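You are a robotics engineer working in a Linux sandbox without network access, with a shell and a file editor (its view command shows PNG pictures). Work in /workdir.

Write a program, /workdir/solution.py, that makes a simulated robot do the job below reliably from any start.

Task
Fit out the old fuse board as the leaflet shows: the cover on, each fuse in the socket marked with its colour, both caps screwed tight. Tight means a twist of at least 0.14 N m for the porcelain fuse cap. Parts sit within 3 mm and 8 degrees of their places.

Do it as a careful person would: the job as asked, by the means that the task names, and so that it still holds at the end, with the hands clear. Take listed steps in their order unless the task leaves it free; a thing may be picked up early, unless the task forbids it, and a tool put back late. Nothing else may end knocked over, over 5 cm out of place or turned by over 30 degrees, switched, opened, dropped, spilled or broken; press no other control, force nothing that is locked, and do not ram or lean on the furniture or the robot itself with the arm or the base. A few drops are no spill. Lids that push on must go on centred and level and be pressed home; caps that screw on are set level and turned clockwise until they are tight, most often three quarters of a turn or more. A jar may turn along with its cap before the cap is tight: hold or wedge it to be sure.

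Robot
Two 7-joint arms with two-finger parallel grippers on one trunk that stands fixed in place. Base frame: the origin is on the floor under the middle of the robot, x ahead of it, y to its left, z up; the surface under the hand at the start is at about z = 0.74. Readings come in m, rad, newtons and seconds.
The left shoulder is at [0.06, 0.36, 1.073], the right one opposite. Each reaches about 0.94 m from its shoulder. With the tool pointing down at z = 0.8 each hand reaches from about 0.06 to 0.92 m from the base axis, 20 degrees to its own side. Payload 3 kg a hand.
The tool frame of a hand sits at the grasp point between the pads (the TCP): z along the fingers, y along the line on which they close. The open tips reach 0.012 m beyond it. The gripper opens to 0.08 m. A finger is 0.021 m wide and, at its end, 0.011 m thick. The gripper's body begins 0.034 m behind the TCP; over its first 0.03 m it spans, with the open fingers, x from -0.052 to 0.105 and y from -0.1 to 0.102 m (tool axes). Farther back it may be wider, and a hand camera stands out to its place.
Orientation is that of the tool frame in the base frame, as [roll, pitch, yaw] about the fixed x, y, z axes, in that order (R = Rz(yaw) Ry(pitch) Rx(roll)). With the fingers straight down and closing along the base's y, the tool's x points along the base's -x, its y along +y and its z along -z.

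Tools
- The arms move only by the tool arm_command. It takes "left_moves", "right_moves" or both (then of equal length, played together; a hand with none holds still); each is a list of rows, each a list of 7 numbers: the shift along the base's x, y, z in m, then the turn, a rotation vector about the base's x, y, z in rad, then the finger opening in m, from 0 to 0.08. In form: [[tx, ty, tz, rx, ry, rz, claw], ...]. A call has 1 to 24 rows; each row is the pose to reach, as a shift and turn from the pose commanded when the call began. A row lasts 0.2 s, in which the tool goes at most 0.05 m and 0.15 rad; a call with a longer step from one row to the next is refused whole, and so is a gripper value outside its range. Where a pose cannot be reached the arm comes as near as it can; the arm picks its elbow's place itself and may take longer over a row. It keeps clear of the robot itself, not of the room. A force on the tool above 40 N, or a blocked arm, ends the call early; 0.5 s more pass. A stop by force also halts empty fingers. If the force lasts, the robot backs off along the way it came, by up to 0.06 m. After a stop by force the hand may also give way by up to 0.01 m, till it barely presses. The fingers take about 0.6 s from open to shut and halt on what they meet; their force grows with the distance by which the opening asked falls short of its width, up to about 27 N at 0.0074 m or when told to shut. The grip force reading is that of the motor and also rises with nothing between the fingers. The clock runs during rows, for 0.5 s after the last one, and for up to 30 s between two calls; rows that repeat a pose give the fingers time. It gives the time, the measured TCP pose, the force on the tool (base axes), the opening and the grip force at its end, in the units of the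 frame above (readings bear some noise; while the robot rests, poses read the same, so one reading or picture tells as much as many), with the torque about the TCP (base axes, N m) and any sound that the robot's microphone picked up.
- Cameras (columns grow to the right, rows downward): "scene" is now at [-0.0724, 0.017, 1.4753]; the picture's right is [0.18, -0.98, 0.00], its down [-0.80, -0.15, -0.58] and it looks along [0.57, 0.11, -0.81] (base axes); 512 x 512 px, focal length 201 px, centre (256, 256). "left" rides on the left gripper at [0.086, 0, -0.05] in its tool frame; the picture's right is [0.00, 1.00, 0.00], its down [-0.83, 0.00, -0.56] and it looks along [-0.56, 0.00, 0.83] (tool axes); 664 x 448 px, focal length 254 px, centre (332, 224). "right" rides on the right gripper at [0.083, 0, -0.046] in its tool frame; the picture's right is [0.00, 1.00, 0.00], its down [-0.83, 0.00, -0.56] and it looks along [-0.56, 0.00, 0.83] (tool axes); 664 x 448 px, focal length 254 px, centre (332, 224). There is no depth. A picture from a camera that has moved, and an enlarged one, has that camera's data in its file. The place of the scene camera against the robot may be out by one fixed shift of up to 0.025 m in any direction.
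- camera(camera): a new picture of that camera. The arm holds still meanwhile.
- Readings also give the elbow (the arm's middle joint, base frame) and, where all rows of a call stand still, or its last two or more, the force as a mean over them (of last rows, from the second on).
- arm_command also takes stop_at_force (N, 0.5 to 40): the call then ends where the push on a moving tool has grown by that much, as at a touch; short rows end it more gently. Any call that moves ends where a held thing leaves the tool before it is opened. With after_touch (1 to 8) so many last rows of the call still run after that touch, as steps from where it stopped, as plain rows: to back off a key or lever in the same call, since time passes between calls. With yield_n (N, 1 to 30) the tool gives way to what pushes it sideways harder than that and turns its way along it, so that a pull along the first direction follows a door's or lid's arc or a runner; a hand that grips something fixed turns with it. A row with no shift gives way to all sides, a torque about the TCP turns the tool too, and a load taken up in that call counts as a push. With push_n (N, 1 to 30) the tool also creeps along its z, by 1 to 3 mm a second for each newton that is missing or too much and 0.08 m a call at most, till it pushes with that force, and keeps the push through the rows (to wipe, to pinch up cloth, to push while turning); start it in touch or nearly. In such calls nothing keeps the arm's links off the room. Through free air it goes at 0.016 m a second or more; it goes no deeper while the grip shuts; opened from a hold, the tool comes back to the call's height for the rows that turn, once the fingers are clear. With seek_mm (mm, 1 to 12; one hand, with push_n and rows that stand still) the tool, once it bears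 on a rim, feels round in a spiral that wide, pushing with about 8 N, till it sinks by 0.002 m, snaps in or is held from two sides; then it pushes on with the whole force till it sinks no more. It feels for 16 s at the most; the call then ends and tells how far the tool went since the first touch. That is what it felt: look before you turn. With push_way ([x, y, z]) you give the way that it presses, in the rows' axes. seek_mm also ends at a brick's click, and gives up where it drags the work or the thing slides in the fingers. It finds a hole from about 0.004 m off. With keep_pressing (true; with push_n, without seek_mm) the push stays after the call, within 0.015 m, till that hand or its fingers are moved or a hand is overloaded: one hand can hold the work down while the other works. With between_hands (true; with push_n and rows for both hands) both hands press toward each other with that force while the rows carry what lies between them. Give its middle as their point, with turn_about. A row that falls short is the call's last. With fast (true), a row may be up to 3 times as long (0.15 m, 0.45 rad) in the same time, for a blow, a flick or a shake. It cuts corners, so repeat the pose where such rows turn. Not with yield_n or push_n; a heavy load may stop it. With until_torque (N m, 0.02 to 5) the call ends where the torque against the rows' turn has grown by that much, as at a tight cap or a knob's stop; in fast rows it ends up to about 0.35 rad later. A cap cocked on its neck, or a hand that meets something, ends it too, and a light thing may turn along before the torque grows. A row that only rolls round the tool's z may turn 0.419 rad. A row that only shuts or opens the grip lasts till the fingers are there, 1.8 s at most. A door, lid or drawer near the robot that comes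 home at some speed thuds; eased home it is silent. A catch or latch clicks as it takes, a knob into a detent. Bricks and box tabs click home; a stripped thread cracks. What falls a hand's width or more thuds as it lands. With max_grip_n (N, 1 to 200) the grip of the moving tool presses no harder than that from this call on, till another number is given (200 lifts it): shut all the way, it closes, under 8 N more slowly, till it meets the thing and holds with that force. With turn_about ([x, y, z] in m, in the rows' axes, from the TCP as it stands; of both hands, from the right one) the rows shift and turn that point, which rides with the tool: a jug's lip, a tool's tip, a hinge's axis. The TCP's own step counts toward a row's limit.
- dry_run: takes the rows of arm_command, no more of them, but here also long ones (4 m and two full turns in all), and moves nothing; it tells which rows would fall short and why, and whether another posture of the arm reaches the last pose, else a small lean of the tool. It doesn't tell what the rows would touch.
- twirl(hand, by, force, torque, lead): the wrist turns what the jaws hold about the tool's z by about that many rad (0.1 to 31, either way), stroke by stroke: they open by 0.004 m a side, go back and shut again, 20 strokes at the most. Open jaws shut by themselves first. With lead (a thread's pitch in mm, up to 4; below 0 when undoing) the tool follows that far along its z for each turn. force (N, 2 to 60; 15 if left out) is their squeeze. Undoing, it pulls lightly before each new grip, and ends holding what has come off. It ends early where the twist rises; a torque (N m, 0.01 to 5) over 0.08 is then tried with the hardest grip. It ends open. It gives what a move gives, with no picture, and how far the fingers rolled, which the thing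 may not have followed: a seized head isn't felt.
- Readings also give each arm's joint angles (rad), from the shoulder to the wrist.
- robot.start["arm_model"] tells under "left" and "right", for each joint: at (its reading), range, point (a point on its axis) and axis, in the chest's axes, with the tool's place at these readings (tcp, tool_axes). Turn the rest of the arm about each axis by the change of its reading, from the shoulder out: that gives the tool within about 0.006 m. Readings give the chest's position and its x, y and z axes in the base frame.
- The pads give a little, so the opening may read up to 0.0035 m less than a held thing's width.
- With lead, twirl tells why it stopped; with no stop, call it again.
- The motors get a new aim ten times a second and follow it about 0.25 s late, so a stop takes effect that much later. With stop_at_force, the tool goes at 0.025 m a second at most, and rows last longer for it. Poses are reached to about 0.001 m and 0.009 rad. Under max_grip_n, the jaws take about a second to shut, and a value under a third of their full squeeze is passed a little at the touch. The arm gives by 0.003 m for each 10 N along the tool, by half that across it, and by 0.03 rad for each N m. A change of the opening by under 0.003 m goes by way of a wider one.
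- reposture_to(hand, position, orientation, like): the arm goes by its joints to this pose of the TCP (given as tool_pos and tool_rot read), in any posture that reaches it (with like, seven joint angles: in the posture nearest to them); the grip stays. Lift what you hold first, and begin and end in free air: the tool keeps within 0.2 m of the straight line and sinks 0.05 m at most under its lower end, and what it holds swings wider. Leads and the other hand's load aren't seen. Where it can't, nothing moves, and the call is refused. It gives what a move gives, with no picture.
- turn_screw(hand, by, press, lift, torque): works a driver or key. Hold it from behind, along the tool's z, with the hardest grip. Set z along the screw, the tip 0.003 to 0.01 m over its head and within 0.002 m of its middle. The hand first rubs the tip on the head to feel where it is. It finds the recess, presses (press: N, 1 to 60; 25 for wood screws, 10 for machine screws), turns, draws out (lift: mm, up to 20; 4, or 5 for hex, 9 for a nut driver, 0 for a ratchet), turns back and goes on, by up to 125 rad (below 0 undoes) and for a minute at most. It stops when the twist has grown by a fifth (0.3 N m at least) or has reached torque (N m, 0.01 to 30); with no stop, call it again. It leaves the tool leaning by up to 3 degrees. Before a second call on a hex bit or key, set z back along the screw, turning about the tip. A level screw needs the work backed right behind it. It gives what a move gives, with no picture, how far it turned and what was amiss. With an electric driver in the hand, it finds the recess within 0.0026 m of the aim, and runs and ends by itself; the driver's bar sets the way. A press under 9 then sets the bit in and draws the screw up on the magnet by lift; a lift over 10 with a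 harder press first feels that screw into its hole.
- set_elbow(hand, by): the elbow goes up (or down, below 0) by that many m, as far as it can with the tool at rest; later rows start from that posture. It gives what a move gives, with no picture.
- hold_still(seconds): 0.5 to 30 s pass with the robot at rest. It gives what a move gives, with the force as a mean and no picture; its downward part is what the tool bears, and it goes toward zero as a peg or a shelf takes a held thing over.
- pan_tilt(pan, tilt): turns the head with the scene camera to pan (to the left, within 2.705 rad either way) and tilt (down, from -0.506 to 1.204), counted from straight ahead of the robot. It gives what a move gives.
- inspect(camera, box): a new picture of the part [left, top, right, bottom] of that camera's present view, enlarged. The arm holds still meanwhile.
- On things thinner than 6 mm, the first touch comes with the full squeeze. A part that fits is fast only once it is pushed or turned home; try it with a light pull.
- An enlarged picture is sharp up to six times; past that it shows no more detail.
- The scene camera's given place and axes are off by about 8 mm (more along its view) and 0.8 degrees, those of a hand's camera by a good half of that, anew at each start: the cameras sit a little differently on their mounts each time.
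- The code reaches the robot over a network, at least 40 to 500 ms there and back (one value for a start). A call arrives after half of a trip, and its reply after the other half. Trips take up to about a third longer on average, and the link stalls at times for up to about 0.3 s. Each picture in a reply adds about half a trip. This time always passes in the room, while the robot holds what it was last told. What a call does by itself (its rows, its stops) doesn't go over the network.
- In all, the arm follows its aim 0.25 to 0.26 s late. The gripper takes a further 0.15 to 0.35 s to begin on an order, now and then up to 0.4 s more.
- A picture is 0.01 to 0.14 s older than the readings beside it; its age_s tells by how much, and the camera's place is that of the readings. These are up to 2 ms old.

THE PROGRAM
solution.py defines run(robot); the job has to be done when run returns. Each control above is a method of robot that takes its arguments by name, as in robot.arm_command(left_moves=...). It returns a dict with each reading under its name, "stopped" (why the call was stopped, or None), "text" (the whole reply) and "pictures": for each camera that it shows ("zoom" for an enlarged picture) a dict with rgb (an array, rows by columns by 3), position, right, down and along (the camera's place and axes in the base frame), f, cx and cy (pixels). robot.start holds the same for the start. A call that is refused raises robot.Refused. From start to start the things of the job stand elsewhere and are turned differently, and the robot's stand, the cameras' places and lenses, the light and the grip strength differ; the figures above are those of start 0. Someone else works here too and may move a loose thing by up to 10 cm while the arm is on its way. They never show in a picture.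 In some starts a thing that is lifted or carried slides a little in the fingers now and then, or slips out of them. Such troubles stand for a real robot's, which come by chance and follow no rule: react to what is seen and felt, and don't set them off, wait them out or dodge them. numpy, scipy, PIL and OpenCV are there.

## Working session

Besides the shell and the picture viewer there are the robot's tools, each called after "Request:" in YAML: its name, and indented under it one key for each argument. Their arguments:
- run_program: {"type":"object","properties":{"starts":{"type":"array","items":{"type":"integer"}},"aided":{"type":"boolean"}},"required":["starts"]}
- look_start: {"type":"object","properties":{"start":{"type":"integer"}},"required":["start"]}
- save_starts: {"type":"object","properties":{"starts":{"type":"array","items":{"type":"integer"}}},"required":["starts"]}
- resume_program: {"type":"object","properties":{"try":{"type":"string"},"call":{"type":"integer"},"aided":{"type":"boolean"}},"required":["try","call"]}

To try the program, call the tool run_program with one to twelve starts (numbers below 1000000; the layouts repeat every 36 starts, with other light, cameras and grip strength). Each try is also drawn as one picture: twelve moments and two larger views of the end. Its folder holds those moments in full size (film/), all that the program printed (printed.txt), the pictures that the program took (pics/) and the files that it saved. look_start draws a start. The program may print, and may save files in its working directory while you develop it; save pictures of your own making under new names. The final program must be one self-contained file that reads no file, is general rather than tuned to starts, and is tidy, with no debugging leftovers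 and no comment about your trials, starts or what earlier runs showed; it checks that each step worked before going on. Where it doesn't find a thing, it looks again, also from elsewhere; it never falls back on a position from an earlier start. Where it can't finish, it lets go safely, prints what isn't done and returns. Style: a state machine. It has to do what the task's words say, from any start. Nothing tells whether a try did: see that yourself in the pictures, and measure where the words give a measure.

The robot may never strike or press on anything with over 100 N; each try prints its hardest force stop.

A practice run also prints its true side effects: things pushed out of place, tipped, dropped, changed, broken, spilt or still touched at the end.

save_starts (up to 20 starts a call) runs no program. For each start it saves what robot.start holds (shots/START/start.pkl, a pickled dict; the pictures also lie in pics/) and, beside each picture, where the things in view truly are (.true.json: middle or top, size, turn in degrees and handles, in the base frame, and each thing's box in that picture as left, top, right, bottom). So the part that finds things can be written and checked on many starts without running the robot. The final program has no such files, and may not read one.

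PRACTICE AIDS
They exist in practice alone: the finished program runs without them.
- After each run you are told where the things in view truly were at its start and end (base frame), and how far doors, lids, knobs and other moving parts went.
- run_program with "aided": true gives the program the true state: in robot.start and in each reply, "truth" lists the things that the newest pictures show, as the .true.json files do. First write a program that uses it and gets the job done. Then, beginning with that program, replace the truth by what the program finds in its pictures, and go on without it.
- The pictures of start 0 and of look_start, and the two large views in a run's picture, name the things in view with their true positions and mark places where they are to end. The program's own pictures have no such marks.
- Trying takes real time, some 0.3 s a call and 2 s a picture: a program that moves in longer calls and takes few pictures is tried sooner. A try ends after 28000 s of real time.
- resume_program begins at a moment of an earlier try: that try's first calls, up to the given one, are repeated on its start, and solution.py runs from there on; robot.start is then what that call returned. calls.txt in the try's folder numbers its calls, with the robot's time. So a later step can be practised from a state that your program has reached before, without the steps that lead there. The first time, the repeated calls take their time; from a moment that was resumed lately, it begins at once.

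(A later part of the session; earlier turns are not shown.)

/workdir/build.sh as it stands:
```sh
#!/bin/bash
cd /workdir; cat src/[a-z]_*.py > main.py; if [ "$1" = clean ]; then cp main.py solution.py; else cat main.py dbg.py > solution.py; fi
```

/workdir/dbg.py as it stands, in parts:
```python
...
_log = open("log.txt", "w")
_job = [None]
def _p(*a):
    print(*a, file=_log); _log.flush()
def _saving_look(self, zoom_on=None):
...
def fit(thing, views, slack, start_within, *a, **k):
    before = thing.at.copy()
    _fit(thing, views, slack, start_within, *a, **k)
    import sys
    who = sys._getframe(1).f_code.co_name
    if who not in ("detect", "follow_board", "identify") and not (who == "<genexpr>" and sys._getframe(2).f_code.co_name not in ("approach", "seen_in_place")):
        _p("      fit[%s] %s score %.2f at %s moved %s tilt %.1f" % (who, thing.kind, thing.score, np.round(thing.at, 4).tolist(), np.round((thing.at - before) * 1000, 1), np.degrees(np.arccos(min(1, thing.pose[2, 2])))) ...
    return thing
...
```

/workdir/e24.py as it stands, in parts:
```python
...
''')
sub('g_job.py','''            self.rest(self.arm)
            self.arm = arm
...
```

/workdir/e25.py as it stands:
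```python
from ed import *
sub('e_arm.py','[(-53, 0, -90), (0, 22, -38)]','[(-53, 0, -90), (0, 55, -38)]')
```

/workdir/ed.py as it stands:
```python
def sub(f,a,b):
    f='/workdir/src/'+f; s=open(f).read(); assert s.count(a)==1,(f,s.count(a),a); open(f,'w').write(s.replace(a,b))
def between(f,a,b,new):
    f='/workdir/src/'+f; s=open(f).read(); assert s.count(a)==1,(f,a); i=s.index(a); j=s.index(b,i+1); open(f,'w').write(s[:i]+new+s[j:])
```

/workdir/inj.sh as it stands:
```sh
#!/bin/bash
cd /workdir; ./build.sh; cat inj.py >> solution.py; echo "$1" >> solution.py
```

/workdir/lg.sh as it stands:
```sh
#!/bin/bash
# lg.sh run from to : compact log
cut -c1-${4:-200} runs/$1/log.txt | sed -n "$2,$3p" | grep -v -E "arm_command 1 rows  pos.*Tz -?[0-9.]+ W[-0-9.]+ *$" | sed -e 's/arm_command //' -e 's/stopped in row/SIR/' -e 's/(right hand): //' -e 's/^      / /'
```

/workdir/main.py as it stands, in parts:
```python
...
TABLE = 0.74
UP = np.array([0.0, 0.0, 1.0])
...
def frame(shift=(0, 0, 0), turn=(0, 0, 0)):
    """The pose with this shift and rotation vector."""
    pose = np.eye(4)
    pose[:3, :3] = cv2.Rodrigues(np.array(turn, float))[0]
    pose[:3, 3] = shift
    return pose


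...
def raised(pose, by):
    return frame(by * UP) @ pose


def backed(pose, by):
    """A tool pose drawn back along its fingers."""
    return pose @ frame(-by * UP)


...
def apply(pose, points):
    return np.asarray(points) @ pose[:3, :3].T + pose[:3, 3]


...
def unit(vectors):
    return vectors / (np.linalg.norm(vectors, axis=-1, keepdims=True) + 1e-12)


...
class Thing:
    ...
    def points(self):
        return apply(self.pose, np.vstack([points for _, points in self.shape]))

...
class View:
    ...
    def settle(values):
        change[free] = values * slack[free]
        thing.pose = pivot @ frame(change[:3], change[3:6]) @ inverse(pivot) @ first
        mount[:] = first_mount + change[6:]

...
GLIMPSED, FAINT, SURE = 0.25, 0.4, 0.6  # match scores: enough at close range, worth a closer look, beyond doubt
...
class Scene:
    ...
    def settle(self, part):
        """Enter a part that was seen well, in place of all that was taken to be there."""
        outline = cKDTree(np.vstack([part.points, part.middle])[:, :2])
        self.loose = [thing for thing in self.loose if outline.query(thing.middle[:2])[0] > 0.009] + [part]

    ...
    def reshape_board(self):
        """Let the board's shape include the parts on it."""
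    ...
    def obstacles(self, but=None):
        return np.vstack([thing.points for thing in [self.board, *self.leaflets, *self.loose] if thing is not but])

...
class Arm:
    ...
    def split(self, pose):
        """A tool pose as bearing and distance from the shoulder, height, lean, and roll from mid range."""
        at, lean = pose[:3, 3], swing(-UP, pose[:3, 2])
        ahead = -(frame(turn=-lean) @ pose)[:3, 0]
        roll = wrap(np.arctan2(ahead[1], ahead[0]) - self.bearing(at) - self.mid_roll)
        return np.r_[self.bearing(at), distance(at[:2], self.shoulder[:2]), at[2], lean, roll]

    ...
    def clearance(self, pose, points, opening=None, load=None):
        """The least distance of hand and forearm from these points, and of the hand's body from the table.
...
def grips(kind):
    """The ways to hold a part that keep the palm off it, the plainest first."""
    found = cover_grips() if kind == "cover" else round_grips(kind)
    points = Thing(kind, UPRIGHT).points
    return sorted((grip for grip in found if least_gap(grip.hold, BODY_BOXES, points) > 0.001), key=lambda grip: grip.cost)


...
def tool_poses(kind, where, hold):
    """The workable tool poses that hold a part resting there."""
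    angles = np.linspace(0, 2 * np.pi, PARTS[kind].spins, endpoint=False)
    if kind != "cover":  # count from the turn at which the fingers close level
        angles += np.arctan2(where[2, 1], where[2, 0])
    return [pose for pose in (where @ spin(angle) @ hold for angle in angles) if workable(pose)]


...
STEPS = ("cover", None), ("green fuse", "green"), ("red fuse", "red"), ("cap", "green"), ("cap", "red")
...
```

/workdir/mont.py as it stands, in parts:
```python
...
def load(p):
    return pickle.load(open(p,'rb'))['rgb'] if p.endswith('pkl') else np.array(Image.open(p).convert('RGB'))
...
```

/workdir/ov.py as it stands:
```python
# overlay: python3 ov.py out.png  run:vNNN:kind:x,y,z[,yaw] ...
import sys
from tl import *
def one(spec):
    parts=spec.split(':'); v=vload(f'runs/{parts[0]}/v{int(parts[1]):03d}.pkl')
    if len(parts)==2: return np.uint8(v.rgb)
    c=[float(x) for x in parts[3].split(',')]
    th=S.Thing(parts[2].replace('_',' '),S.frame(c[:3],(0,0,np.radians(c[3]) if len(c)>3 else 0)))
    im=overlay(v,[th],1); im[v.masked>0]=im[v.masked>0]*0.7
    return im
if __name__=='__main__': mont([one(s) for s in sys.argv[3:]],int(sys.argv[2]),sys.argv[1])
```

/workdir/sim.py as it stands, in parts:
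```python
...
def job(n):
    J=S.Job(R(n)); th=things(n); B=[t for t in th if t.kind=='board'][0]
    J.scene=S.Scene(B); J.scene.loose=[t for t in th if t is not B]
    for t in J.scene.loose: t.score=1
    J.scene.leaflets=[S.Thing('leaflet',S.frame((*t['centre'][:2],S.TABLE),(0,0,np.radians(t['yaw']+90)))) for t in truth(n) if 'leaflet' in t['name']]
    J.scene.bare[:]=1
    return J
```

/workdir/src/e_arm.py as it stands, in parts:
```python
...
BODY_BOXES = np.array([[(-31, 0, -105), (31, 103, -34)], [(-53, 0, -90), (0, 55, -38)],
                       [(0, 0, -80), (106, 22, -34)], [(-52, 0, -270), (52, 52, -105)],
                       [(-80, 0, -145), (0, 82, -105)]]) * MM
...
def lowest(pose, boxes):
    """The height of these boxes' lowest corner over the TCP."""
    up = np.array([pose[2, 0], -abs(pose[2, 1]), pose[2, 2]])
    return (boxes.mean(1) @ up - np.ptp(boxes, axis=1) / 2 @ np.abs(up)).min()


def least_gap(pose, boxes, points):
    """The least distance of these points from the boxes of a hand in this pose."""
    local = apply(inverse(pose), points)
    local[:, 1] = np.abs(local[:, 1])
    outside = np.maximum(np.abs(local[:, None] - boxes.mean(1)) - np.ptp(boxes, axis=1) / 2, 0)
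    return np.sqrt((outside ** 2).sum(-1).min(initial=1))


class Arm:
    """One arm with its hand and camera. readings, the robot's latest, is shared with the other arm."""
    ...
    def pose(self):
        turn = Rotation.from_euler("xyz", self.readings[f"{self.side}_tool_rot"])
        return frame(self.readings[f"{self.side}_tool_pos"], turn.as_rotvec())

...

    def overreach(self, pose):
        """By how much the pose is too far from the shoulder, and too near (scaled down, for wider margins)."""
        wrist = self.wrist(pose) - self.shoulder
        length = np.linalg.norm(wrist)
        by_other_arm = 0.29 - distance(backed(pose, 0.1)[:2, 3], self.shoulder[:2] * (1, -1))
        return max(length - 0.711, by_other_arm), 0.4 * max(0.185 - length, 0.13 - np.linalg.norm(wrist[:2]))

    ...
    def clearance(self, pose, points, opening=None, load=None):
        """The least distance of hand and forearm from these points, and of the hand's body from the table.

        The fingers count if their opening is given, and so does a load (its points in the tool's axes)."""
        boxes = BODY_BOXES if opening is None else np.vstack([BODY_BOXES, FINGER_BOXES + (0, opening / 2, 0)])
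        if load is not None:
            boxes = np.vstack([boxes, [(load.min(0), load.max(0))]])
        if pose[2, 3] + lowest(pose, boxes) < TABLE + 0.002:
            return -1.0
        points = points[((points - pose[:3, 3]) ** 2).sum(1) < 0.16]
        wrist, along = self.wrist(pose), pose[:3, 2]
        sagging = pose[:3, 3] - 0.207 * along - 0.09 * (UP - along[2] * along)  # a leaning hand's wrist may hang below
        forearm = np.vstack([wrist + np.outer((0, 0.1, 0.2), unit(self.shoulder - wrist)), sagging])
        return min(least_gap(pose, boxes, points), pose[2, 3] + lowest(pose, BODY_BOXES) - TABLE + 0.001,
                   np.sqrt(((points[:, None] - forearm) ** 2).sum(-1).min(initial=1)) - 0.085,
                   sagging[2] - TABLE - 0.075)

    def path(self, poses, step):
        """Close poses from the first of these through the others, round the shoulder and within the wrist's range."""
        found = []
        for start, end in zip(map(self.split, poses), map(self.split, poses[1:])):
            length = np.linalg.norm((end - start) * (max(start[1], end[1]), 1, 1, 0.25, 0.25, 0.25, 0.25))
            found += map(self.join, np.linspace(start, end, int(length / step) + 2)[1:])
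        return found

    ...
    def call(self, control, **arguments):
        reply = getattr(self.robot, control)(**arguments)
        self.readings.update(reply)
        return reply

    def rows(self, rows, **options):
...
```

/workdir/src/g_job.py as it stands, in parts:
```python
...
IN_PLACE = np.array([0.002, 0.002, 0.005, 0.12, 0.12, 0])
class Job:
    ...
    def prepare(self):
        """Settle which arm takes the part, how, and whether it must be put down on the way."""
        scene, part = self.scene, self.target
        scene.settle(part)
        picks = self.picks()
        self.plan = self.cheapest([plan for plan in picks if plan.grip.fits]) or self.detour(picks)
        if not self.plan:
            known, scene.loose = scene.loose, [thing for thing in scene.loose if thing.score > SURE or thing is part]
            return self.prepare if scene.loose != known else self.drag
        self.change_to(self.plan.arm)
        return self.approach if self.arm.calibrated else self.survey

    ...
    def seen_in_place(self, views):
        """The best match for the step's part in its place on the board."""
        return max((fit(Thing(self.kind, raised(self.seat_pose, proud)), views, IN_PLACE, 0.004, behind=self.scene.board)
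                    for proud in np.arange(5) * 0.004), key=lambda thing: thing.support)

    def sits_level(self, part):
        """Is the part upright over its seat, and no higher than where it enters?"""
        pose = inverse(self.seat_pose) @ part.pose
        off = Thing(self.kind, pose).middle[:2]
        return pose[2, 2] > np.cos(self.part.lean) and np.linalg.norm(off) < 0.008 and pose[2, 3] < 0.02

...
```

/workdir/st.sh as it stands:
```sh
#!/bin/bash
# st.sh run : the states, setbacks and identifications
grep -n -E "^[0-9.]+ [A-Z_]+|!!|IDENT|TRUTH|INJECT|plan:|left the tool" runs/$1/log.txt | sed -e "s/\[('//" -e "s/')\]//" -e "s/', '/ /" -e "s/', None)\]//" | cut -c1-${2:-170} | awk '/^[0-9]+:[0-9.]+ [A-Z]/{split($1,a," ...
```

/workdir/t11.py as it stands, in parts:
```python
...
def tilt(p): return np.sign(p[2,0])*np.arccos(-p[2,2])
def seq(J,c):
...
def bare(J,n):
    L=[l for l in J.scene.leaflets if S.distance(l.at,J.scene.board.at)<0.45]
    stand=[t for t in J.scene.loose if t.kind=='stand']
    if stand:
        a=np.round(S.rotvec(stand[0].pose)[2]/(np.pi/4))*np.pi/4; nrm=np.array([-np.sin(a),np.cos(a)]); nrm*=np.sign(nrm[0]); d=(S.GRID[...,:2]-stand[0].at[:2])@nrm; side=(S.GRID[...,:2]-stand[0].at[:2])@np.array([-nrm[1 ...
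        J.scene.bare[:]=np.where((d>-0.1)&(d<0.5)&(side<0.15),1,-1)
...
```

View /workdir/runs/043_start34/film.png

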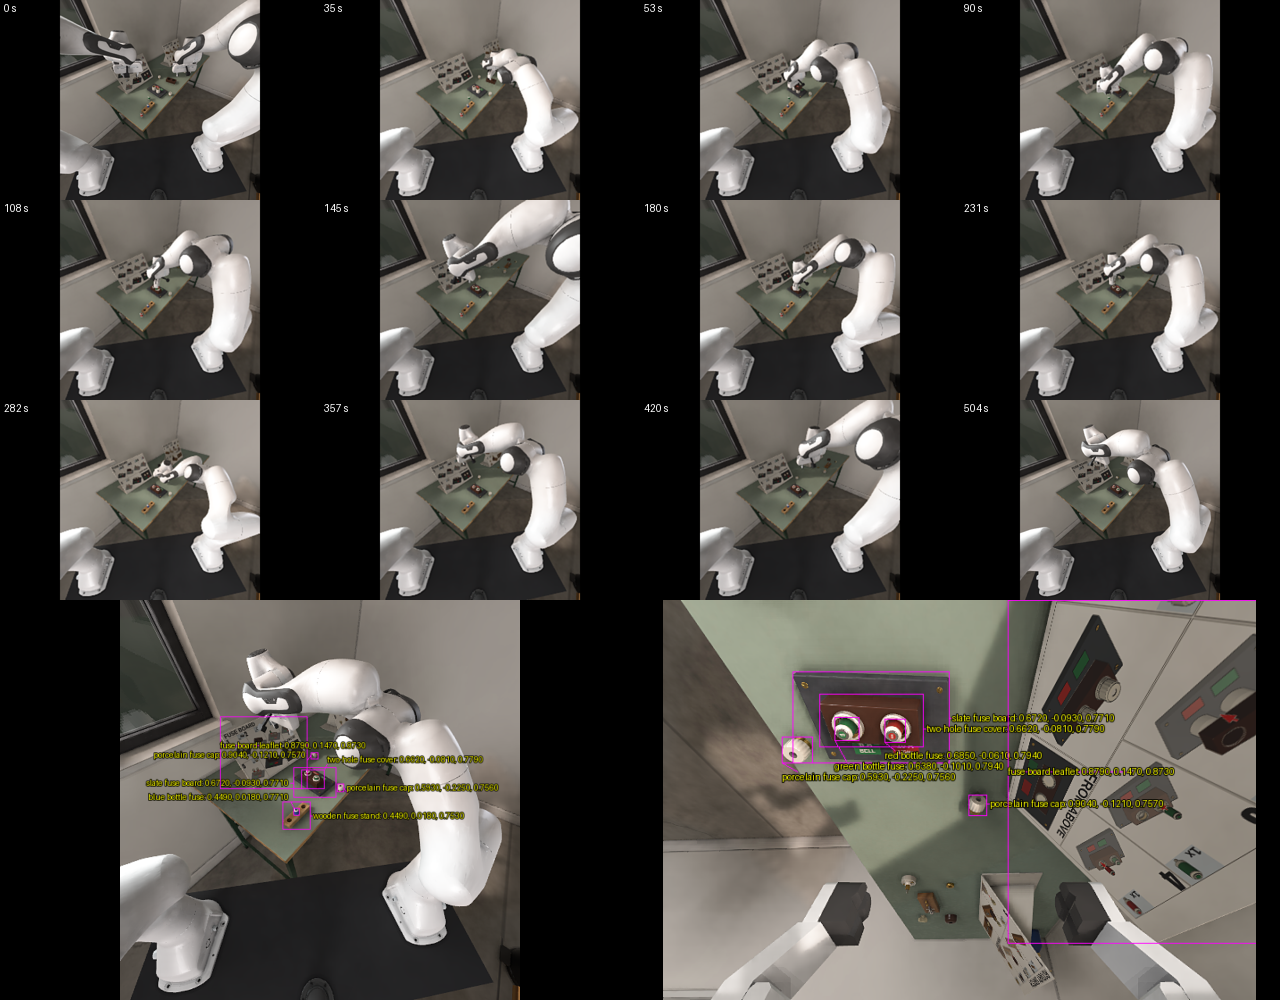

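```bash
cd /workdir && cat > e26.py <<'E'
from ed import *
between('e_arm.py','    def overreach(self, pose):','        """By how much','''    def forearm(self, pose):
        """Points inside the forearm: along it, in its bulge beside the wrist, and where the wrist may hang lowest."""
        wrist, along = self.wrist(pose), pose[:3, 2]
        out = wrist - self.shoulder
        length, left = np.linalg.norm(out), unit(np.cross(UP, out))
        dip = 0.21 + np.arccos(min(1, length / 0.786 + 0.0606 / length))
        hinge = unit(np.cross(apply(frame(turn=dip * left), out), along))
        return np.vstack([wrist - np.outer((0, 0.1, 0.2), unit(out)),
                          wrist + 0.05 * self.mirror * np.sign(hinge @ left) * hinge,
                          pose[:3, 3] - 0.207 * along - 0.09 * (UP - along[2] * along)])

    def overreach(self, pose):
''')
between('e_arm.py','        wrist, along = self.wrist(pose), pose[:3, 2]\n        sagging','    def path(','''        forearm = self.forearm(pose)
        return min(least_gap(pose, boxes, points), pose[2, 3] + lowest(pose, BODY_BOXES) - TABLE + 0.001,
                   np.sqrt(((points[:, None] - forearm) ** 2).sum(-1).min(initial=1)) - 0.085,
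                   forearm[:, 2].min() - TABLE - 0.075)

''')
sub('g_job.py','''        if not self.plan:
            known, scene.loose = scene.loose, [thing for thing in scene.loose if thing.score > SURE or thing is part]
            return self.prepare if scene.loose != known else self.drag
''','''        if not self.plan:  # try again without the doubtful things, and with the poses that once failed
            known, scene.loose = scene.loose, [thing for thing in scene.loose if thing.score > SURE or thing is part]
            spoilt, self.arm.spoilt = self.arm.spoilt, []
            return self.prepare if scene.loose != known or spoilt else self.drag
''')
sub('g_job.py','''        return max((fit(Thing(self.kind, raised(self.seat_pose, proud)), views, IN_PLACE, 0.004, behind=self.scene.board)
                    for proud in np.arange(5) * 0.004), key=lambda thing: thing.support)
''','''        poses = [raised(self.seat_pose, proud) for proud in np.arange(5) * 0.004]
        if self.target and self.sits_level(self.target):
            poses.append(self.target.pose)
        return max((fit(Thing(self.kind, pose), views, IN_PLACE, 0.004, behind=self.scene.board) for pose in poses),
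                   key=lambda thing: thing.support)
''')
s=open('dbg.py').read()
s=s.replace('''    return r
Arm.call''','''    _jl.write(repr((self.side, r["t"], self.pose.round(4).tolist(), list(self.joints))) + "\\n"); _jl.flush()
    return r
Arm.call''').replace('_job = [None]\n','_job = [None]\n_jl = open("joints.txt", "w")\n')
open('dbg.py','w').write(s)
E
python3 e26.py && ./build.sh; cat sim.py; export OMP_NUM_THREADS=1 OPENBLAS_NUM_THREADS=1; (python3 t11.py $(seq 0 17) > a.out &  python3 t11.py $(seq 18 35) > b.out; wait); cat a.out b.out
```

```text
from tl import *
class R:
    def __init__(s,n): s.start=pickle.load(open(f'shots/{n}/start.pkl','rb'))
    class Refused(Exception): pass
def job(n):
    J=S.Job(R(n)); th=things(n); B=[t for t in th if t.kind=='board'][0]
    J.scene=S.Scene(B); J.scene.loose=[t for t in th if t is not B]
    for t in J.scene.loose: t.score=1
    J.scene.leaflets=[S.Thing('leaflet',S.frame((*t['centre'][:2],S.TABLE),(0,0,np.radians(t['yaw']+90)))) for t in truth(n) if 'leaflet' in t['name']]
    J.scene.bare[:]=1
    return J
Still running in the background as job /tmp/bash_jobs.1000/645107c7cdc9 (pid 3757).
```

```bash
cd /workdir && cat a.out b.out; uptime
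```

```text
4 cap 1.5r w34 t0.50 r2.3 1s
5 cover 1.4r w54 t-0.30 r-0.1 0s
6 cap 1.5r w34 t0.50 r2.2 2s
7 cap 1.4r w34 t0.50 r2.4 1s
9 cover 2.0r w22 t-0.30 r-0.9 2s -> 1.00 [ 0.79 -0.36] ; 0.8r w54 t-0.00 r-1.6 2s
10 red fuse 1.2r w22 t-0.40 r2.1 2s
15 cover 2.1r w54 t-0.50 r-0.2 1s
18 cover 3.9r w22 t0.80 r2.3 3s -> 1.00 [ 0.82 -0.21] ; 0.7r w54 t-0.00 r-1.0 1s
19 cover 2.3r w54 t-0.50 r0.4 1s
20 cover 2.7r w11 t-0.40 r-0.4 3s -> 1.00 [ 0.82 -0.21] ; 0.7r w54 t-0.00 r-1.0 1s | cap 1.1r w34 t-0.20 r-0.7 7s
21 cap 1.5r w34 t0.40 r2.3 2s
24 cover 1.0r w54 t-0.00 r-1.9 3s
25 cover 1.2r w54 t-0.00 r0.4 3s
27 cover 1.3r w54 t-0.30 r0.2 1s
28 cover 1.5r w54 t-0.20 r0.2 1s
29 cover 0.9r w54 t-0.00 r0.0 1s
30 cover 1.1r w54 t-0.00 r-0.5 1s
33 cover 0.9r w54 t-0.00 r-0.5 1s
34 cap 2.4r w34 t0.75 r2.4 1s
35 cover 1.0r w54 t-0.00 r-0.5 3s
 18:04:13 up  1:45,  0 users,  load average: 1.59, 1.75, 1.51
```

```bash
cd /workdir && cat > y2.py <<'E'
from t11 import *
def case(n,si,run,v,remove):
    J=job(n); bare(J,n); J.steps=list(S.STEPS[si:]); k=J.kind; J.grips=S.grips(k)
    for kk,lab in S.STEPS[:si]: J.scene.fitted[lab]=kk
    J.scene.loose=[t for t in J.scene.loose if not remove(t)]
    J.scene.reshape_board()
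    c=S.Thing(k,pickle.load(open(f'runs/{run}/id{v:03d}.pkl','rb'))['found'],1); J.target=c; J.scene.settle(c)
    ob=J.scene.obstacles(c); res=[]
    for g in J.grips:
        for p in S.tool_poses(k,c.pose,g.hold):
            for arm in J.arms:
                if max(*arm.overreach(p),*arm.overreach(S.raised(p,.04)))<0 and abs(arm.split(p)[6])<arm.half_roll-0.3:
                    res.append((min(arm.clearance(S.backed(p,b),ob,g.opening) for b in (0,.03,.06))*1000,arm.side,g.cost,g.width,tilt(p),p[2,1],p[2,3]))
    res.sort(reverse=True)
    for r in res[:8]: print(np.round(r[0],1),r[1],np.round(r[2:],3))
    print(seq(J,c))
    return J,c
if __name__=='__main__':
    case(26,1,'043_start26',19,lambda t:t.kind in('cover','green fuse'))
    case(18,4,'043_start18',59,lambda t:t.kind!='stand')
E
export OMP_NUM_THREADS=1 OPENBLAS_NUM_THREADS=1; python3 y2.py
```

```text
1.1 left [3.1  0.02 0.21 0.   0.76]
0.0 right [ 3.7   0.05  0.79 -0.01  0.76]
0.0 right [ 3.7   0.05  0.52 -0.01  0.76]
0.0 right [3.7  0.05 0.52 0.01 0.76]
0.0 right [ 3.7   0.05  0.26 -0.01  0.76]
0.0 right [ 3.7   0.05  0.26 -0.01  0.76]
0.0 right [3.7  0.05 0.26 0.01 0.76]
0.0 right [3.7  0.05 0.26 0.01 0.76]
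(99, ['NONE'])
0.0 right [3.38 0.03 0.3  0.22 0.76]
0.0 right [ 3.38  0.03  0.3  -0.22  0.76]
0.0 right [3.38 0.03 0.21 0.   0.76]
0.0 right [3.3  0.03 0.23 0.22 0.76]
0.0 right [ 3.3   0.03  0.23 -0.22  0.76]
0.0 right [3.3  0.03 0.06 0.   0.76]
0.0 right [ 3.25  0.03  0.23 -0.22  0.76]
0.0 right [ 3.25  0.03 -0.04  0.    0.76]
(99, ['NONE'])
```

```bash
cd /workdir && export OMP_NUM_THREADS=1 OPENBLAS_NUM_THREADS=1; (nohup python3 t18.py 5 110 > a.out 2>&1 &) ; ./inj.sh 'SKEW={"cover":(0.004,0.009),"green fuse":(0.005,0.010),"red fuse":(0.005,0.010),"cap":(0.003,0.008)}'
```

```text
(no output)
```

Request:
run_program:
  starts: [34,7,18,10,3,25]
  aided: true

```text
start 34: the program ran to its end; ended at 639 s after 316 calls; force stops 0; side effects: none; picture: runs/044_start34/film.png
truly, at the start (base frame, m): slate fuse board middle [0.672, -0.093, 0.771], turned 40.0 degrees; two-hole fuse cover middle [0.817, -0.286, 0.758], turned 55.0 degrees; red bottle fuse middle [0.363, 0.081, 0.765], turned 7.0 degrees; green bottle fuse middle [0.556, 0.003, 0.765], turned -68.0 degrees; porcelain fuse cap middle [0.593, -0.225, 0.756], turned 24.0 degrees; porcelain fuse cap middle [0.91, -0.151, 0.756], turned 16.0 degrees; blue bottle fuse middle [0.449, 0.018, 0.771], turned 135.0 degrees; wooden fuse stand middle [0.449, 0.018, 0.753], turned -45.0 degrees; fuse board leaflet middle [0.879, 0.147, 0.873], turned -48.0 degrees
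truly, at the end (base frame, m): slate fuse board middle [0.672, -0.094, 0.771], turned 41.0 degrees; two-hole fuse cover middle [0.661, -0.081, 0.779], turned 42.0 degrees; red bottle fuse middle [0.685, -0.061, 0.794], turned 156.0 degrees; green bottle fuse middle [0.638, -0.102, 0.794], turned -171.0 degrees; porcelain fuse cap middle [0.685, -0.061, 0.809], turned -140.0 degrees; porcelain fuse cap middle [0.638, -0.102, 0.809], turned 122.0 degrees; fuse board leaflet middle [0.879, 0.147, 0.873], turned -48.0 degrees; blue bottle fuse middle [0.449, 0.018, 0.771], turned 135.0 degrees; wooden fuse stand middle [0.449, 0.018, 0.753], turned -45.0 degrees
Setback in check: the green fuse is not in its place
Setback in insert: the cap did not go in
The board is fitted out.

start 7: the program ran to its end; ended at 466 s after 250 calls; force stops 0; side effects: none; picture: runs/044_start7/film.png
truly, at the start (base frame, m): slate fuse board middle [0.724, -0.123, 0.771], turned -103.0 degrees; two-hole fuse cover middle [0.822, -0.364, 0.758], turned -81.0 degrees; red bottle fuse middle [0.657, -0.283, 0.765], turned 146.0 degrees; green bottle fuse middle [0.568, 0.085, 0.765], turned -35.0 degrees; porcelain fuse cap middle [0.655, 0.084, 0.756], turned -140.0 degrees; porcelain fuse cap middle [0.919, -0.255, 0.756], turned -22.0 degrees; fuse board leaflet middle [0.85, 0.097, 0.873], turned -46.0 degrees; blue bottle fuse middle [0.484, -0.018, 0.771], turned 135.0 degrees; wooden fuse stand middle [0.484, -0.018, 0.753], turned -45.0 degrees
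truly, at the end (base frame, m): slate fuse board middle [0.723, -0.122, 0.771], turned -103.0 degrees; two-hole fuse cover middle [0.738, -0.126, 0.779], turned -104.0 degrees; red bottle fuse middle [0.731, -0.156, 0.794], turned 128.0 degrees; green bottle fuse middle [0.745, -0.096, 0.794], turned -60.0 degrees; porcelain fuse cap middle [0.731, -0.156, 0.808], turned 52.0 degrees; porcelain fuse cap middle [0.745, -0.096, 0.809], turned 68.0 degrees; fuse board leaflet middle [0.85, 0.097, 0.873], turned -46.0 degrees; blue bottle fuse middle [0.484, -0.018, 0.771], turned 135.0 degrees; wooden fuse stand middle [0.484, -0.018, 0.753], turned -45.0 degrees
The board is fitted out.

start 18: the program ran to its end; ended at 791 s after 377 calls; force stops 0; side effects: none; picture: runs/044_start18/film.png
truly, at the start (base frame, m): slate fuse board middle [0.689, -0.07, 0.771], turned -44.0 degrees; two-hole fuse cover middle [0.929, -0.18, 0.758], turned 100.0 degrees; red bottle fuse middle [0.518, -0.06, 0.765], turned -13.0 degrees; green bottle fuse middle [0.823, -0.016, 0.765], turned 178.0 degrees; porcelain fuse cap middle [0.55, 0.113, 0.756], turned 174.0 degrees; porcelain fuse cap middle [0.591, 0.056, 0.756], turned -47.0 degrees; blue bottle fuse middle [0.484, 0.053, 0.771], turned 135.0 degrees; wooden fuse stand middle [0.484, 0.053, 0.753], turned -45.0 degrees; fuse board leaflet middle [0.818, 0.239, 0.873], turned -40.0 degrees
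truly, at the end (base frame, m): slate fuse board middle [0.688, -0.071, 0.771], turned -44.0 degrees; two-hole fuse cover middle [0.699, -0.06, 0.779], turned -44.0 degrees; red bottle fuse middle [0.722, -0.081, 0.794], turned 28.0 degrees; green bottle fuse middle [0.677, -0.038, 0.794], turned 75.0 degrees; porcelain fuse cap middle [0.721, -0.081, 0.808], turned -111.0 degrees; porcelain fuse cap middle [0.677, -0.038, 0.809], turned 38.0 degrees; blue bottle fuse middle [0.484, 0.053, 0.771], turned 135.0 degrees; fuse board leaflet middle [0.818, 0.239, 0.873], turned -40.0 degrees; wooden fuse stand middle [0.484, 0.053, 0.753], turned -45.0 degrees
Setback in approach: the cover is not where it was seen
Setback in carry: the board is not seen where it was
Setback in check: the board is not where it was
The board is fitted out.

start 10: the program ran to its end; ended at 539 s after 291 calls; force stops 0; side effects: none; picture: runs/044_start10/film.png
truly, at the start (base frame, m): slate fuse board middle [0.443, -0.633, 0.771], turned -94.0 degrees; two-hole fuse cover middle [0.298, -0.548, 0.758], turned -117.0 degrees; red bottle fuse middle [0.246, -0.344, 0.765], turned -145.0 degrees; green bottle fuse middle [0.336, -0.394, 0.765], turned 75.0 degrees; porcelain fuse cap middle [0.42, -0.27, 0.756], turned 71.0 degrees; porcelain fuse cap middle [0.439, -0.482, 0.756], turned 85.0 degrees; blue bottle fuse middle [0.33, -0.205, 0.771], turned 90.0 degrees; wooden fuse stand middle [0.33, -0.205, 0.753], turned -90.0 degrees; fuse board leaflet middle [0.725, -0.437, 0.873], turned -103.0 degrees
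truly, at the end (base frame, m): slate fuse board middle [0.442, -0.634, 0.771], turned -94.0 degrees; two-hole fuse cover middle [0.458, -0.635, 0.779], turned 86.0 degrees; red bottle fuse middle [0.456, -0.666, 0.794], turned 44.0 degrees; green bottle fuse middle [0.46, -0.604, 0.794], turned -17.0 degrees; porcelain fuse cap middle [0.456, -0.666, 0.809], turned -169.0 degrees; porcelain fuse cap middle [0.46, -0.604, 0.809], turned 132.0 degrees; fuse board leaflet middle [0.725, -0.437, 0.873], turned -103.0 degrees
Setback in insert: the cover did not go in
Setback in approach: the cap is not where it was seen
The board is fitted out.

start 3: the program ran to its end; ended at 1481 s after 787 calls; force stops 0; side effects: none; picture: runs/044_start3/film.png
truly, at the start (base frame, m): slate fuse board middle [0.567, -0.161, 0.771], turned 143.0 degrees; two-hole fuse cover middle [0.529, -0.355, 0.758], turned -40.0 degrees; red bottle fuse middle [0.511, 0.035, 0.765], turned 173.0 degrees; green bottle fuse middle [0.402, -0.145, 0.765], turned 102.0 degrees; porcelain fuse cap middle [0.625, 0.163, 0.756], turned -15.0 degrees; porcelain fuse cap middle [0.398, -0.235, 0.756], turned 150.0 degrees; blue bottle fuse middle [0.48, 0.145, 0.771], turned 90.0 degrees; wooden fuse stand middle [0.48, 0.145, 0.753], turned -90.0 degrees; fuse board leaflet middle [0.85, -0.077, 0.873], turned -85.0 degrees; porcelain switch insert middle [0.49, -0.63, 0.764], turned -65.0 degrees
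truly, at the end (base frame, m): slate fuse board middle [0.564, -0.162, 0.771], turned 143.0 degrees; two-hole fuse cover middle [0.554, -0.175, 0.779], turned -38.0 degrees; red bottle fuse middle [0.529, -0.156, 0.794], turned 150.0 degrees; green bottle fuse middle [0.579, -0.194, 0.794], turned 47.0 degrees; porcelain fuse cap middle [0.584, 0.233, 0.756], turned 75.0 degrees; porcelain fuse cap middle [0.578, -0.194, 0.809], turned -30.0 degrees; blue bottle fuse middle [0.48, 0.145, 0.771], turned 90.0 degrees; wooden fuse stand middle [0.48, 0.145, 0.753], turned -90.0 degrees
Setback in insert: the cover did not go in
Setback in carry: the cap is not in the fingers
Setback in search: the cap is nowhere to be seen
Setback in search: the cap is nowhere to be seen
Not done: cap (red socket)

start 25: the program ran to its end; ended at 532 s after 275 calls; force stops 0; side effects: none; picture: runs/044_start25/film.png
truly, at the start (base frame, m): slate fuse board middle [0.554, -0.156, 0.771], turned -96.0 degrees; two-hole fuse cover middle [0.707, -0.133, 0.758], turned -92.0 degrees; red bottle fuse middle [0.465, 0.133, 0.765], turned -179.0 degrees; green bottle fuse middle [0.448, -0.233, 0.765], turned 163.0 degrees; porcelain fuse cap middle [0.685, 0.043, 0.756], turned -56.0 degrees; porcelain fuse cap middle [0.721, -0.273, 0.756], turned -91.0 degrees; blue bottle fuse middle [0.53, 0.095, 0.771], turned 90.0 degrees; wooden fuse stand middle [0.53, 0.095, 0.753], turned -90.0 degrees; fuse board leaflet middle [0.903, -0.117, 0.873], turned -77.0 degrees
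truly, at the end (base frame, m): slate fuse board middle [0.554, -0.157, 0.771], turned -96.0 degrees; two-hole fuse cover middle [0.57, -0.158, 0.779], turned -95.0 degrees; red bottle fuse middle [0.567, -0.189, 0.794], turned 61.0 degrees; green bottle fuse middle [0.573, -0.127, 0.794], turned -119.0 degrees; porcelain fuse cap middle [0.567, -0.189, 0.809], turned 172.0 degrees; porcelain fuse cap middle [0.573, -0.127, 0.809], turned 109.0 degrees; blue bottle fuse middle [0.53, 0.095, 0.771], turned 90.0 degrees; fuse board leaflet middle [0.903, -0.117, 0.873], turned -77.0 degrees; wooden fuse stand middle [0.53, 0.095, 0.753], turned -90.0 degrees
Setback in insert: the cap did not go in
Setback in insert: the cap did not go in
The board is fitted out.
```

```bash
cd /workdir && ./st.sh 044_start3 170 | grep -v "TRUTH .0.578" | head -60; grep -n "not in the fingers" runs/044_start3/log.txt; echo; ./st.sh 044_start18 170 | head -40; cat a.out | grep -c .; grep NONE a.out
```

```text
1:FIND_BOARD 5:SURVEY 26:CHOOSE 27:PREPARE 
   plan: cost 0.79 right pick [ 0.012  0.467  0.759 -0.    -0.     0.    -1.496] gripcost 0.00 spot None
30:APPROACH 36:GRASP 45:CARRY 55:INSERT 
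   INJECT skew 8.0 mm
   !! Setback('the cover did not go in')
64:RECOVER 71:CARRY 81:INSERT 93:CHECK 103:NEXT_STEP 104:CHOOSE 105:PREPARE 
   plan: cost 0.14 right pick [ 0.565  0.404  0.776  0.     0.    -0.     1.006] gripcost 0.00 spot None
108:APPROACH 114:GRASP 123:CARRY 133:INSERT 
   INJECT skew 5.6 mm
142:CHECK 152:SEAT 160:CHECK 171:NEXT_STEP 172:CHOOSE 173:PREPARE 
   plan: cost 1.23 right pick [ 0.721  0.6    0.778 -0.193 -0.052  0.     0.326] gripcost 0.30 spot None
176:APPROACH 182:GRASP 191:CARRY 201:INSERT 
   INJECT skew 7.7 mm
210:CHECK 220:SEAT 228:CHECK 239:NEXT_STEP 240:CHOOSE 241:PREPARE 
   plan: cost 0.12 right pick [ 0.359  0.36   0.759  0.    -0.     0.     0.165] gripcost 0.00 spot None
244:APPROACH 250:GRASP 259:CARRY 269:INSERT 
   INJECT skew 5.3 mm
277:CHECK 287:TIGHTEN 335:CHECK 346:NEXT_STEP 347:CHOOSE 348:SEARCH 
   IDENTIFY v44 at [ 0.528 -0.156  0.809] -> score 0.74 support 17 middle [ 0.531 -0.155  0.794] z-axis [-0.708  0.035  0.706] tilt 45
   TRUTH [0.625, 0.163, 0.756] yaw -15.0 tilt 0 [0.74, 0.773]
   IDENTIFY v47 at [0.478 0.075 0.752] -> score 0.00 support 0 middle [ 0.528 -0.156  0.809] z-axis [0. 0. 1.] tilt 0
   TRUTH [0.625, 0.163, 0.756] yaw -15.0 tilt 0 [0.74, 0.773]
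   IDENTIFY v50 at [0.625 0.165 0.77 ] -> score 0.65 support 76 middle [0.624 0.164 0.755] z-axis [0.005 0.004 1.   ] tilt 0
   TRUTH [0.625, 0.163, 0.756] yaw -15.0 tilt 0 [0.74, 0.773]
403:PREPARE 
   plan: cost 0.23 right pick [ 0.749  0.77   0.758 -0.004  0.005  0.    -0.145] gripcost 0.00 spot None
406:APPROACH 412:GRASP 421:CARRY 
   !! Setback('the cap is not in the fingers')
423:RECOVER 427:SEARCH 
   IDENTIFY v58 at [0.583 0.234 0.762] -> score 0.52 support 17 middle [0.583 0.234 0.756] z-axis [ 0.017  0.023 -1.   ] tilt 178
   TRUTH [0.584, 0.233, 0.756] yaw 75.0 tilt 180 [0.74, 0.773]
   IDENTIFY v61 at [0.478 0.075 0.752] -> score 0.00 support 0 middle [ 0.528 -0.156  0.809] z-axis [0. 0. 1.] tilt 0
   TRUTH [0.584, 0.233, 0.756] yaw 75.0 tilt 180 [0.74, 0.773]
   IDENTIFY v64 at [0.466 0.201 0.77 ] -> score 0.00 support 0 middle [ 0.528 -0.156  0.809] z-axis [0. 0. 1.] tilt 0
   TRUTH [0.584, 0.233, 0.756] yaw 75.0 tilt 180 [0.74, 0.773]
   IDENTIFY v67 at [ 0.528 -0.156  0.809] -> score 0.65 support 18 middle [ 0.532 -0.155  0.794] z-axis [-0.676  0.013  0.737] tilt 43
   TRUTH [0.584, 0.233, 0.756] yaw 75.0 tilt 180 [0.74, 0.773]
   IDENTIFY v73 at [ 0.526 -0.132  0.802] -> score 0.64 support 8 middle [ 0.532 -0.147  0.79 ] z-axis [-0.322 -0.546  0.774] tilt 39
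   TRUTH [0.584, 0.233, 0.756] yaw 75.0 tilt 180 [0.74, 0.773]
   IDENTIFY v76 at [ 0.526 -0.066  0.762] -> score 0.20 support -91 middle [ 0.532 -0.154  0.802] z-axis [0.336 0.23  0.913] tilt 24
   TRUTH [0.584, 0.233, 0.756] yaw 75.0 tilt 180 [0.74, 0.773]
   IDENTIFY v79 at [ 0.532 -0.177  0.832] -> score 0.23 support -81 middle [ 0.55  -0.175  0.808] z-axis [-0.071 -0.739  0.67 ] tilt 48
   TRUTH [0.584, 0.233, 0.756] yaw 75.0 tilt 180 [0.74, 0.773]
   IDENTIFY v85 at [0.634 0.219 0.77 ] -> score 0.00 support 0 middle [ 0.528 -0.156  0.809] z-axis [0. 0. 1.] tilt 0
   TRUTH [0.584, 0.233, 0.756] yaw 75.0 tilt 180 [0.74, 0.773]
   IDENTIFY v88 at [ 0.664 -0.171  0.762] -> score 0.13 support -134 middle [ 0.65  -0.186  0.75 ] z-axis [-0.682  0.216  0.698] tilt 46
   TRUTH [0.584, 0.233, 0.756] yaw 75.0 tilt 180 [0.74, 0.773]
   IDENTIFY v91 at [ 0.487 -0.615  0.752] -> score 0.00 support 0 middle [ 0.528 -0.156  0.809] z-axis [0. 0. 1.] tilt 0
   TRUTH [0.584, 0.233, 0.756] yaw 75.0 tilt 180 [0.74, 0.773]
   IDENTIFY v97 at [0.652 0.219 0.752] -> score 0.00 support 0 middle [0.652 0.234 0.767] z-axis [-0.466 -0.321  0.824] tilt 34
   TRUTH [0.584, 0.233, 0.756] yaw 75.0 tilt 180 [0.74, 0.773]
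   IDENTIFY v100 at [0.679 0.279 0.77 ] -> score 0.00 support 0 middle [0.664 0.294 0.785] z-axis [-0.189  0.423  0.886] tilt 28
   TRUTH [0.584, 0.233, 0.756] yaw 75.0 tilt 180 [0.74, 0.773]
   IDENTIFY v103 at [0.358 0.048 0.752] -> score 0.00 support 0 middle [ 0.528 -0.156  0.809] z-axis [0. 0. 1.] tilt 0
   TRUTH [0.584, 0.233, 0.756] yaw 75.0 tilt 180 [0.74, 0.773]
   IDENTIFY v109 at [0.631 0.288 0.762] -> score 0.00 support 0 middle [0.62  0.303 0.777] z-axis [-0.528 -0.013  0.849] tilt 32
   TRUTH [0.584, 0.233, 0.756] yaw 75.0 tilt 180 [0.74, 0.773]
   IDENTIFY v112 at [0.673 0.306 0.752] -> score 0.00 support 0 middle [0.663 0.323 0.733] z-axis [ 0.424  0.067 -0.903] tilt 155
   TRUTH [0.584, 0.233, 0.756] yaw 75.0 tilt 180 [0.74, 0.773]
   IDENTIFY v115 at [ 0.37  -0.06   0.762] -> score 0.00 support 0 middle [ 0.528 -0.156  0.809] z-axis [0. 0. 1.] tilt 0
422:  !! Setback('the cap is not in the fingers')

1:FIND_BOARD 5:SURVEY 26:CHOOSE 27:PREPARE 
   plan: cost 3.81 right pick [ 0.202  0.883  0.779  0.146 -0.787  0.     2.337] gripcost 2.00 spot [ 0.82 -0.21  0.74]
29:APPROACH 35:GRASP 44:CARRY 47:PUT_DOWN 60:SEARCH 
   IDENTIFY v14 at [ 0.829 -0.21   0.752] -> score 0.73 support 283 middle [ 0.821 -0.212  0.758] z-axis [0.004 0.005 1.   ] tilt 0
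   TRUTH [0.82, -0.211, 0.758] yaw 180.0 tilt 0 [0.74, 0.776]
83:PREPARE 
   plan: cost 0.78 right pick [ 0.192  0.776  0.759 -0.005  0.004  0.    -0.983] gripcost 0.00 spot None
85:APPROACH 
   !! Setback('the cover is not where it was seen')
90:RECOVER 94:SEARCH 
   IDENTIFY v21 at [ 0.907 -0.204  0.752] -> score 0.63 support 166 middle [ 0.901 -0.203  0.758] z-axis [ 0.002 -0.007  1.   ] tilt 0
   TRUTH [0.9, -0.202, 0.758] yaw 178.0 tilt 0 [0.74, 0.776]
117:PREPARE 
   plan: cost 1.49 right pick [ 0.197  0.811  0.764  0.    -0.198  0.     2.127] gripcost 0.75 spot None
119:APPROACH 126:GRASP 135:CARRY 
   !! Setback('the board is not seen where it was')
139:RECOVER 144:CARRY 154:INSERT 
   INJECT skew 5.3 mm
165:CHECK 
   !! Setback('the board is not where it was')
171:RECOVER 175:SEARCH 
   IDENTIFY v35 at [ 0.709 -0.051  0.762] -> score 0.89 support 185 middle [ 0.696 -0.054  0.789] z-axis [ 0.097 -0.072 -0.993] tilt 173
   TRUTH [0.695, -0.053, 0.789] yaw 137.0 tilt 7 [0.764, 0.815]
199:PREPARE 
   plan: cost 4.86 right pick [ 0.418  0.714  0.808  0.44   0.45  -0.    -1.953] gripcost 3.38 spot [ 0.79  -0.288  0.801]
202:APPROACH 207:GRASP 216:CARRY 219:PUT_DOWN 232:SEARCH 
   IDENTIFY v44 at [ 0.793 -0.267  0.772] -> score 0.77 support 260 middle [ 0.79  -0.271  0.8  ] z-axis [-0.004 -1.    -0.002] tilt 90
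   TRUTH [0.789, -0.27, 0.801] yaw -91.0 tilt 90 [0.74, 0.862]
255:PREPARE 
   plan: cost 1.79 right pick [ 0.102  0.734  0.845  0.972 -0.007  0.     0.681] gripcost 1.35 spot None
257:APPROACH 263:GRASP 272:CARRY 282:INSERT 293:CHECK 303:NEXT_STEP 304:CHOOSE 305:PREPARE 
   plan: cost 0.91 right pick [ 0.422  0.837  0.779  0.15  -0.26   0.     2.458] gripcost 0.45 spot None
308:APPROACH 314:GRASP 323:CARRY 333:INSERT 
   INJECT skew 7.1 mm
342:CHECK 352:SEAT 360:CHECK 371:NEXT_STEP 372:CHOOSE 373:PREPARE 
   plan: cost 0.18 right pick [ 0.585  0.547  0.776  0.    -0.     0.    -0.061] gripcost 0.00 spot None
376:APPROACH 382:GRASP 391:CARRY 401:INSERT 
   INJECT skew 6.1 mm
411:CHECK 421:NEXT_STEP 422:CHOOSE 423:PREPARE 
   plan: cost 0.62 right pick [ 0.664  0.675  0.759  0.     0.    -0.     1.693] gripcost 0.00 spot None
103
10 cap stance 1 table gap 15 [ 0.56 -0.65] NONE
18 cover stance 3 table gap 105 [ 0.94 -0.2 ] NONE
18 cover stance 3 table gap 76 [ 0.93 -0.17] NONE
11 green fuse stance 1 table gap 8 [ 0.57 -0.03] NONE
19 green fuse stance 1 slab gap 10 [ 0.72 -0.11] NONE
```

```bash
cd /workdir && ./lg.sh 044_start3 406 432 230; ./lg.sh 044_start18 133 172 200; python3 ov.py o.png 3 044_start3:58 044_start3:59 044_start3:60 044_start18:26 044_start18:30 044_start18:31
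```

```text
438.2 APPROACH [('cap', 'red')]
 453.7 14 rows  pos [0.6236, 0.1628, 0.8171] gap 0.0477 F [0.5, -0.7, -0.1] Tz 0.01 W-0.1  
    v053 whole
 fit[refit] cap score 0.68 at [0.6242, 0.163, 0.74] moved [ 0.3 -0.7  1.5] tilt 0.4
 fit[refit] cap score 0.66 at [0.6243, 0.163, 0.7402] moved [-0.  -0.1  0.2] tilt 0.0
   loose: [('stand', [0.479, 0.145], 0.84), ('cap', [0.477, -0.598], 0.6), ('cap', [0.624, 0.163], 0.68)]
453.7 GRASP [('cap', 'red')]
 458.9 2 rows {'stop_at_force': 4} pos [0.6239, 0.1635, 0.7621] gap 0.0477 F [0.3, -0.1, -1.0] Tz -0.03 W-0.1  
    v054 zoom
 fit[refit] cap score 0.50 at [0.624, 0.162, 0.7405] moved [-0.3 -1.1  0.5] tilt 0.4
 460.2 2 rows {'stop_at_force': 4} pos [0.6247, 0.1619, 0.7602] gap 0.0477 F [0.2, 0.9, -0.4] Tz -0.01 W-0.1  
 462.9 1 rows {'stop_at_force': 8} pos [0.6244, 0.1625, 0.7706] gap 0.0331 F [0.0, 0.2, -0.7] Tz 0.02 W-0.1  
 463.9 2 rows  pos [0.6231, 0.164, 0.8218] gap 0.0002 F [0.1, -1.3, -0.2] Tz 0.00 W-0.1  
463.9 CARRY [('cap', 'red')]
  !! Setback('the cap is not in the fingers')
463.9 RECOVER [('cap', 'red')]
 466.6 4 rows  pos [0.6251, 0.1618, 0.881] gap 0.0400 F [-0.4, 0.3, -0.4] Tz -0.01 W-0.1  
   loose: [('stand', [0.479, 0.145], 0.84), ('cap', [0.477, -0.598], 0.6)]
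466.6 SEARCH [('cap', 'red')]
 468.0 4 rows  pos [0.6085, 0.1485, 1.0474] gap 0.0400 F [0.7, -0.6, -0.3] Tz 0.02 W-0.1  
 471.3 13 rows  pos [0.386, 0.251, 1.0508] gap 0.0799 F [-0.1, -0.6, -0.5] Tz -0.03 W0.0  
    v055 whole
 474.1 9 rows  pos [0.4373, -0.0083, 1.0522] gap 0.0799 F [1.0, 0.1, 0.3] Tz 0.01 W0.1  
    v056 whole
 147.5 1 rows {'stop_at_force': 8} pos [0.8539, -0.2003, 0.7717] gap 0.0537 F [-0.4, -0.3, -0.6] Tz 0.01 W-0.1  
 148.7 2 rows  pos [0.8525, -0.2001, 0.8198] gap 0.0537 F [-0.2, 1.2, -0.4] Tz -0.02 W-0.1  
148.7 CARRY [('cover', None)]
 151.8 8 rows  pos [0.6714, -0.0217, 0.8584] gap 0.0537 F [-0.5, -0.5, -1.9] Tz -0.04 W-0.1  
    v026 whole
  !! Setback('the board is not seen where it was')
151.8 RECOVER [('cover', None)]
 153.9 5 rows  pos [0.6705, -0.0285, 1.0523] gap 0.0537 F [1.1, -0.3, -0.5] Tz -0.01 W-0.1  
 157.8 16 rows  pos [0.4561, -0.1737, 1.0483] gap 0.0537 F [-0.7, -0.9, 0.0] Tz -0.01 W-0.1  
    v027 whole
   loose: [('cap', [0.592, 0.054], 0.98), ('red fuse', [0.519, -0.061], 0.94), ('cap', [0.551, 0.113], 0.91), ('stand', [0.486, 0.052], 0.89), ('green fuse', [0.824, -0.017], 0.72), ('cap', [0.526, 0.
157.8 CARRY [('cover', None)]
 162.8 15 rows  pos [0.6695, -0.0264, 0.8554] gap 0.0537 F [1.0, 0.3, -0.5] Tz -0.02 W-0.1  
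    v028 whole
    v029 zoom
 fit[measure_hold] cover score 0.46 at [0.7018, -0.0581, 0.8307] moved [ 0.9 -1.  -0.8] tilt 0.7
 fit[measure_hold] cover score 0.41 at [0.7018, -0.0587, 0.8292] moved [ 0.9 -1.5  2.7] tilt 2.4
 fit[measure_hold] cover score 0.21 at [0.7025, -0.0595, 0.8273] moved [ 1.6 -2.4  5.8] tilt 1.7
 fit[measure_hold] cover score 0.12 at [0.7008, -0.0568, 0.8129] moved [-0.1  0.3 -3.6] tilt 1.5
 fit[measure_hold] cover score 0.13 at [0.7, -0.0563, 0.812] moved [-0.9  0.8  0.4] tilt 0.6
 fit[measure_hold] cover score 0.09 at [0.7019, -0.0589, 0.8092] moved [ 1.  -1.8  2.6] tilt 3.9
162.8 INSERT [('cover', None)]
   INJECT skew 5.3 mm
 165.1 1 rows {'stop_at_force': 4} pos [0.6638, -0.0228, 0.834] gap 0.0537 F [0.1, -0.2, -1.0] Tz -0.02 W-0.1  
 166.7 5 rows {'stop_at_force': 4} pos [0.6645, -0.0222, 0.8267] gap 0.0537 F [0.0, -1.1, -0.8] Tz -0.01 W-0.1  
 168.3 5 rows {'stop_at_force': 4} pos [0.6645, -0.0213, 0.82] gap 0.0537 F [-0.5, -0.8, -1.0] Tz 0.00 W-0.1  
 170.2 6 rows {'stop_at_force': 4} pos [0.6659, -0.0214, 0.8117] gap 0.0537 F [-0.3, -0.6, 0.0] Tz -0.03 W-0.1  
 171.9 5 rows {'stop_at_force': 4} pos [0.6658, -0.0217, 0.8061] gap 0.0537 F [-1.6, -1.6, 0.5] Tz -0.04 W-0.1  
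 173.1 6 rows {'stop_at_force': 4} pos [0.6653, -0.0217, 0.8059] gap 0.0537 F [0.8, -1.1, -0.3] Tz -0.04 W-0.1 SIR 3 the force on the tool changed by as much 
 191.1 4 rows {'push_n': 6, 'seek_mm': 3, 'push_way': [0, 0, -1]} pos [0.6608, -0.0213, 0.7864] gap 0.0537 F [-1.1, -0.5, 0.4] Tz 0.00 W-0.1 SIR 4 it sank and
 193.6 4 rows  pos [0.6502, -0.0112, 0.8459] gap 0.0678 F [1.7, -0.5, 0.1] Tz -0.05 W-0.1  
193.6 CHECK [('cover', None)]
 196.2 7 rows  pos [0.7017, -0.0572, 0.8459] gap 0.0678 F [0.2, 0.1, -0.1] Tz 0.02 W-0.1  
    v030 whole
 199.9 10 rows  pos [0.6995, -0.0573, 0.8453] gap 0.0678 F [0.7, 0.9, 0.6] Tz 0.00 W-0.3  
    v031 whole
  !! Setback('the board is not where it was')
199.9 RECOVER [('cover', None)]
```

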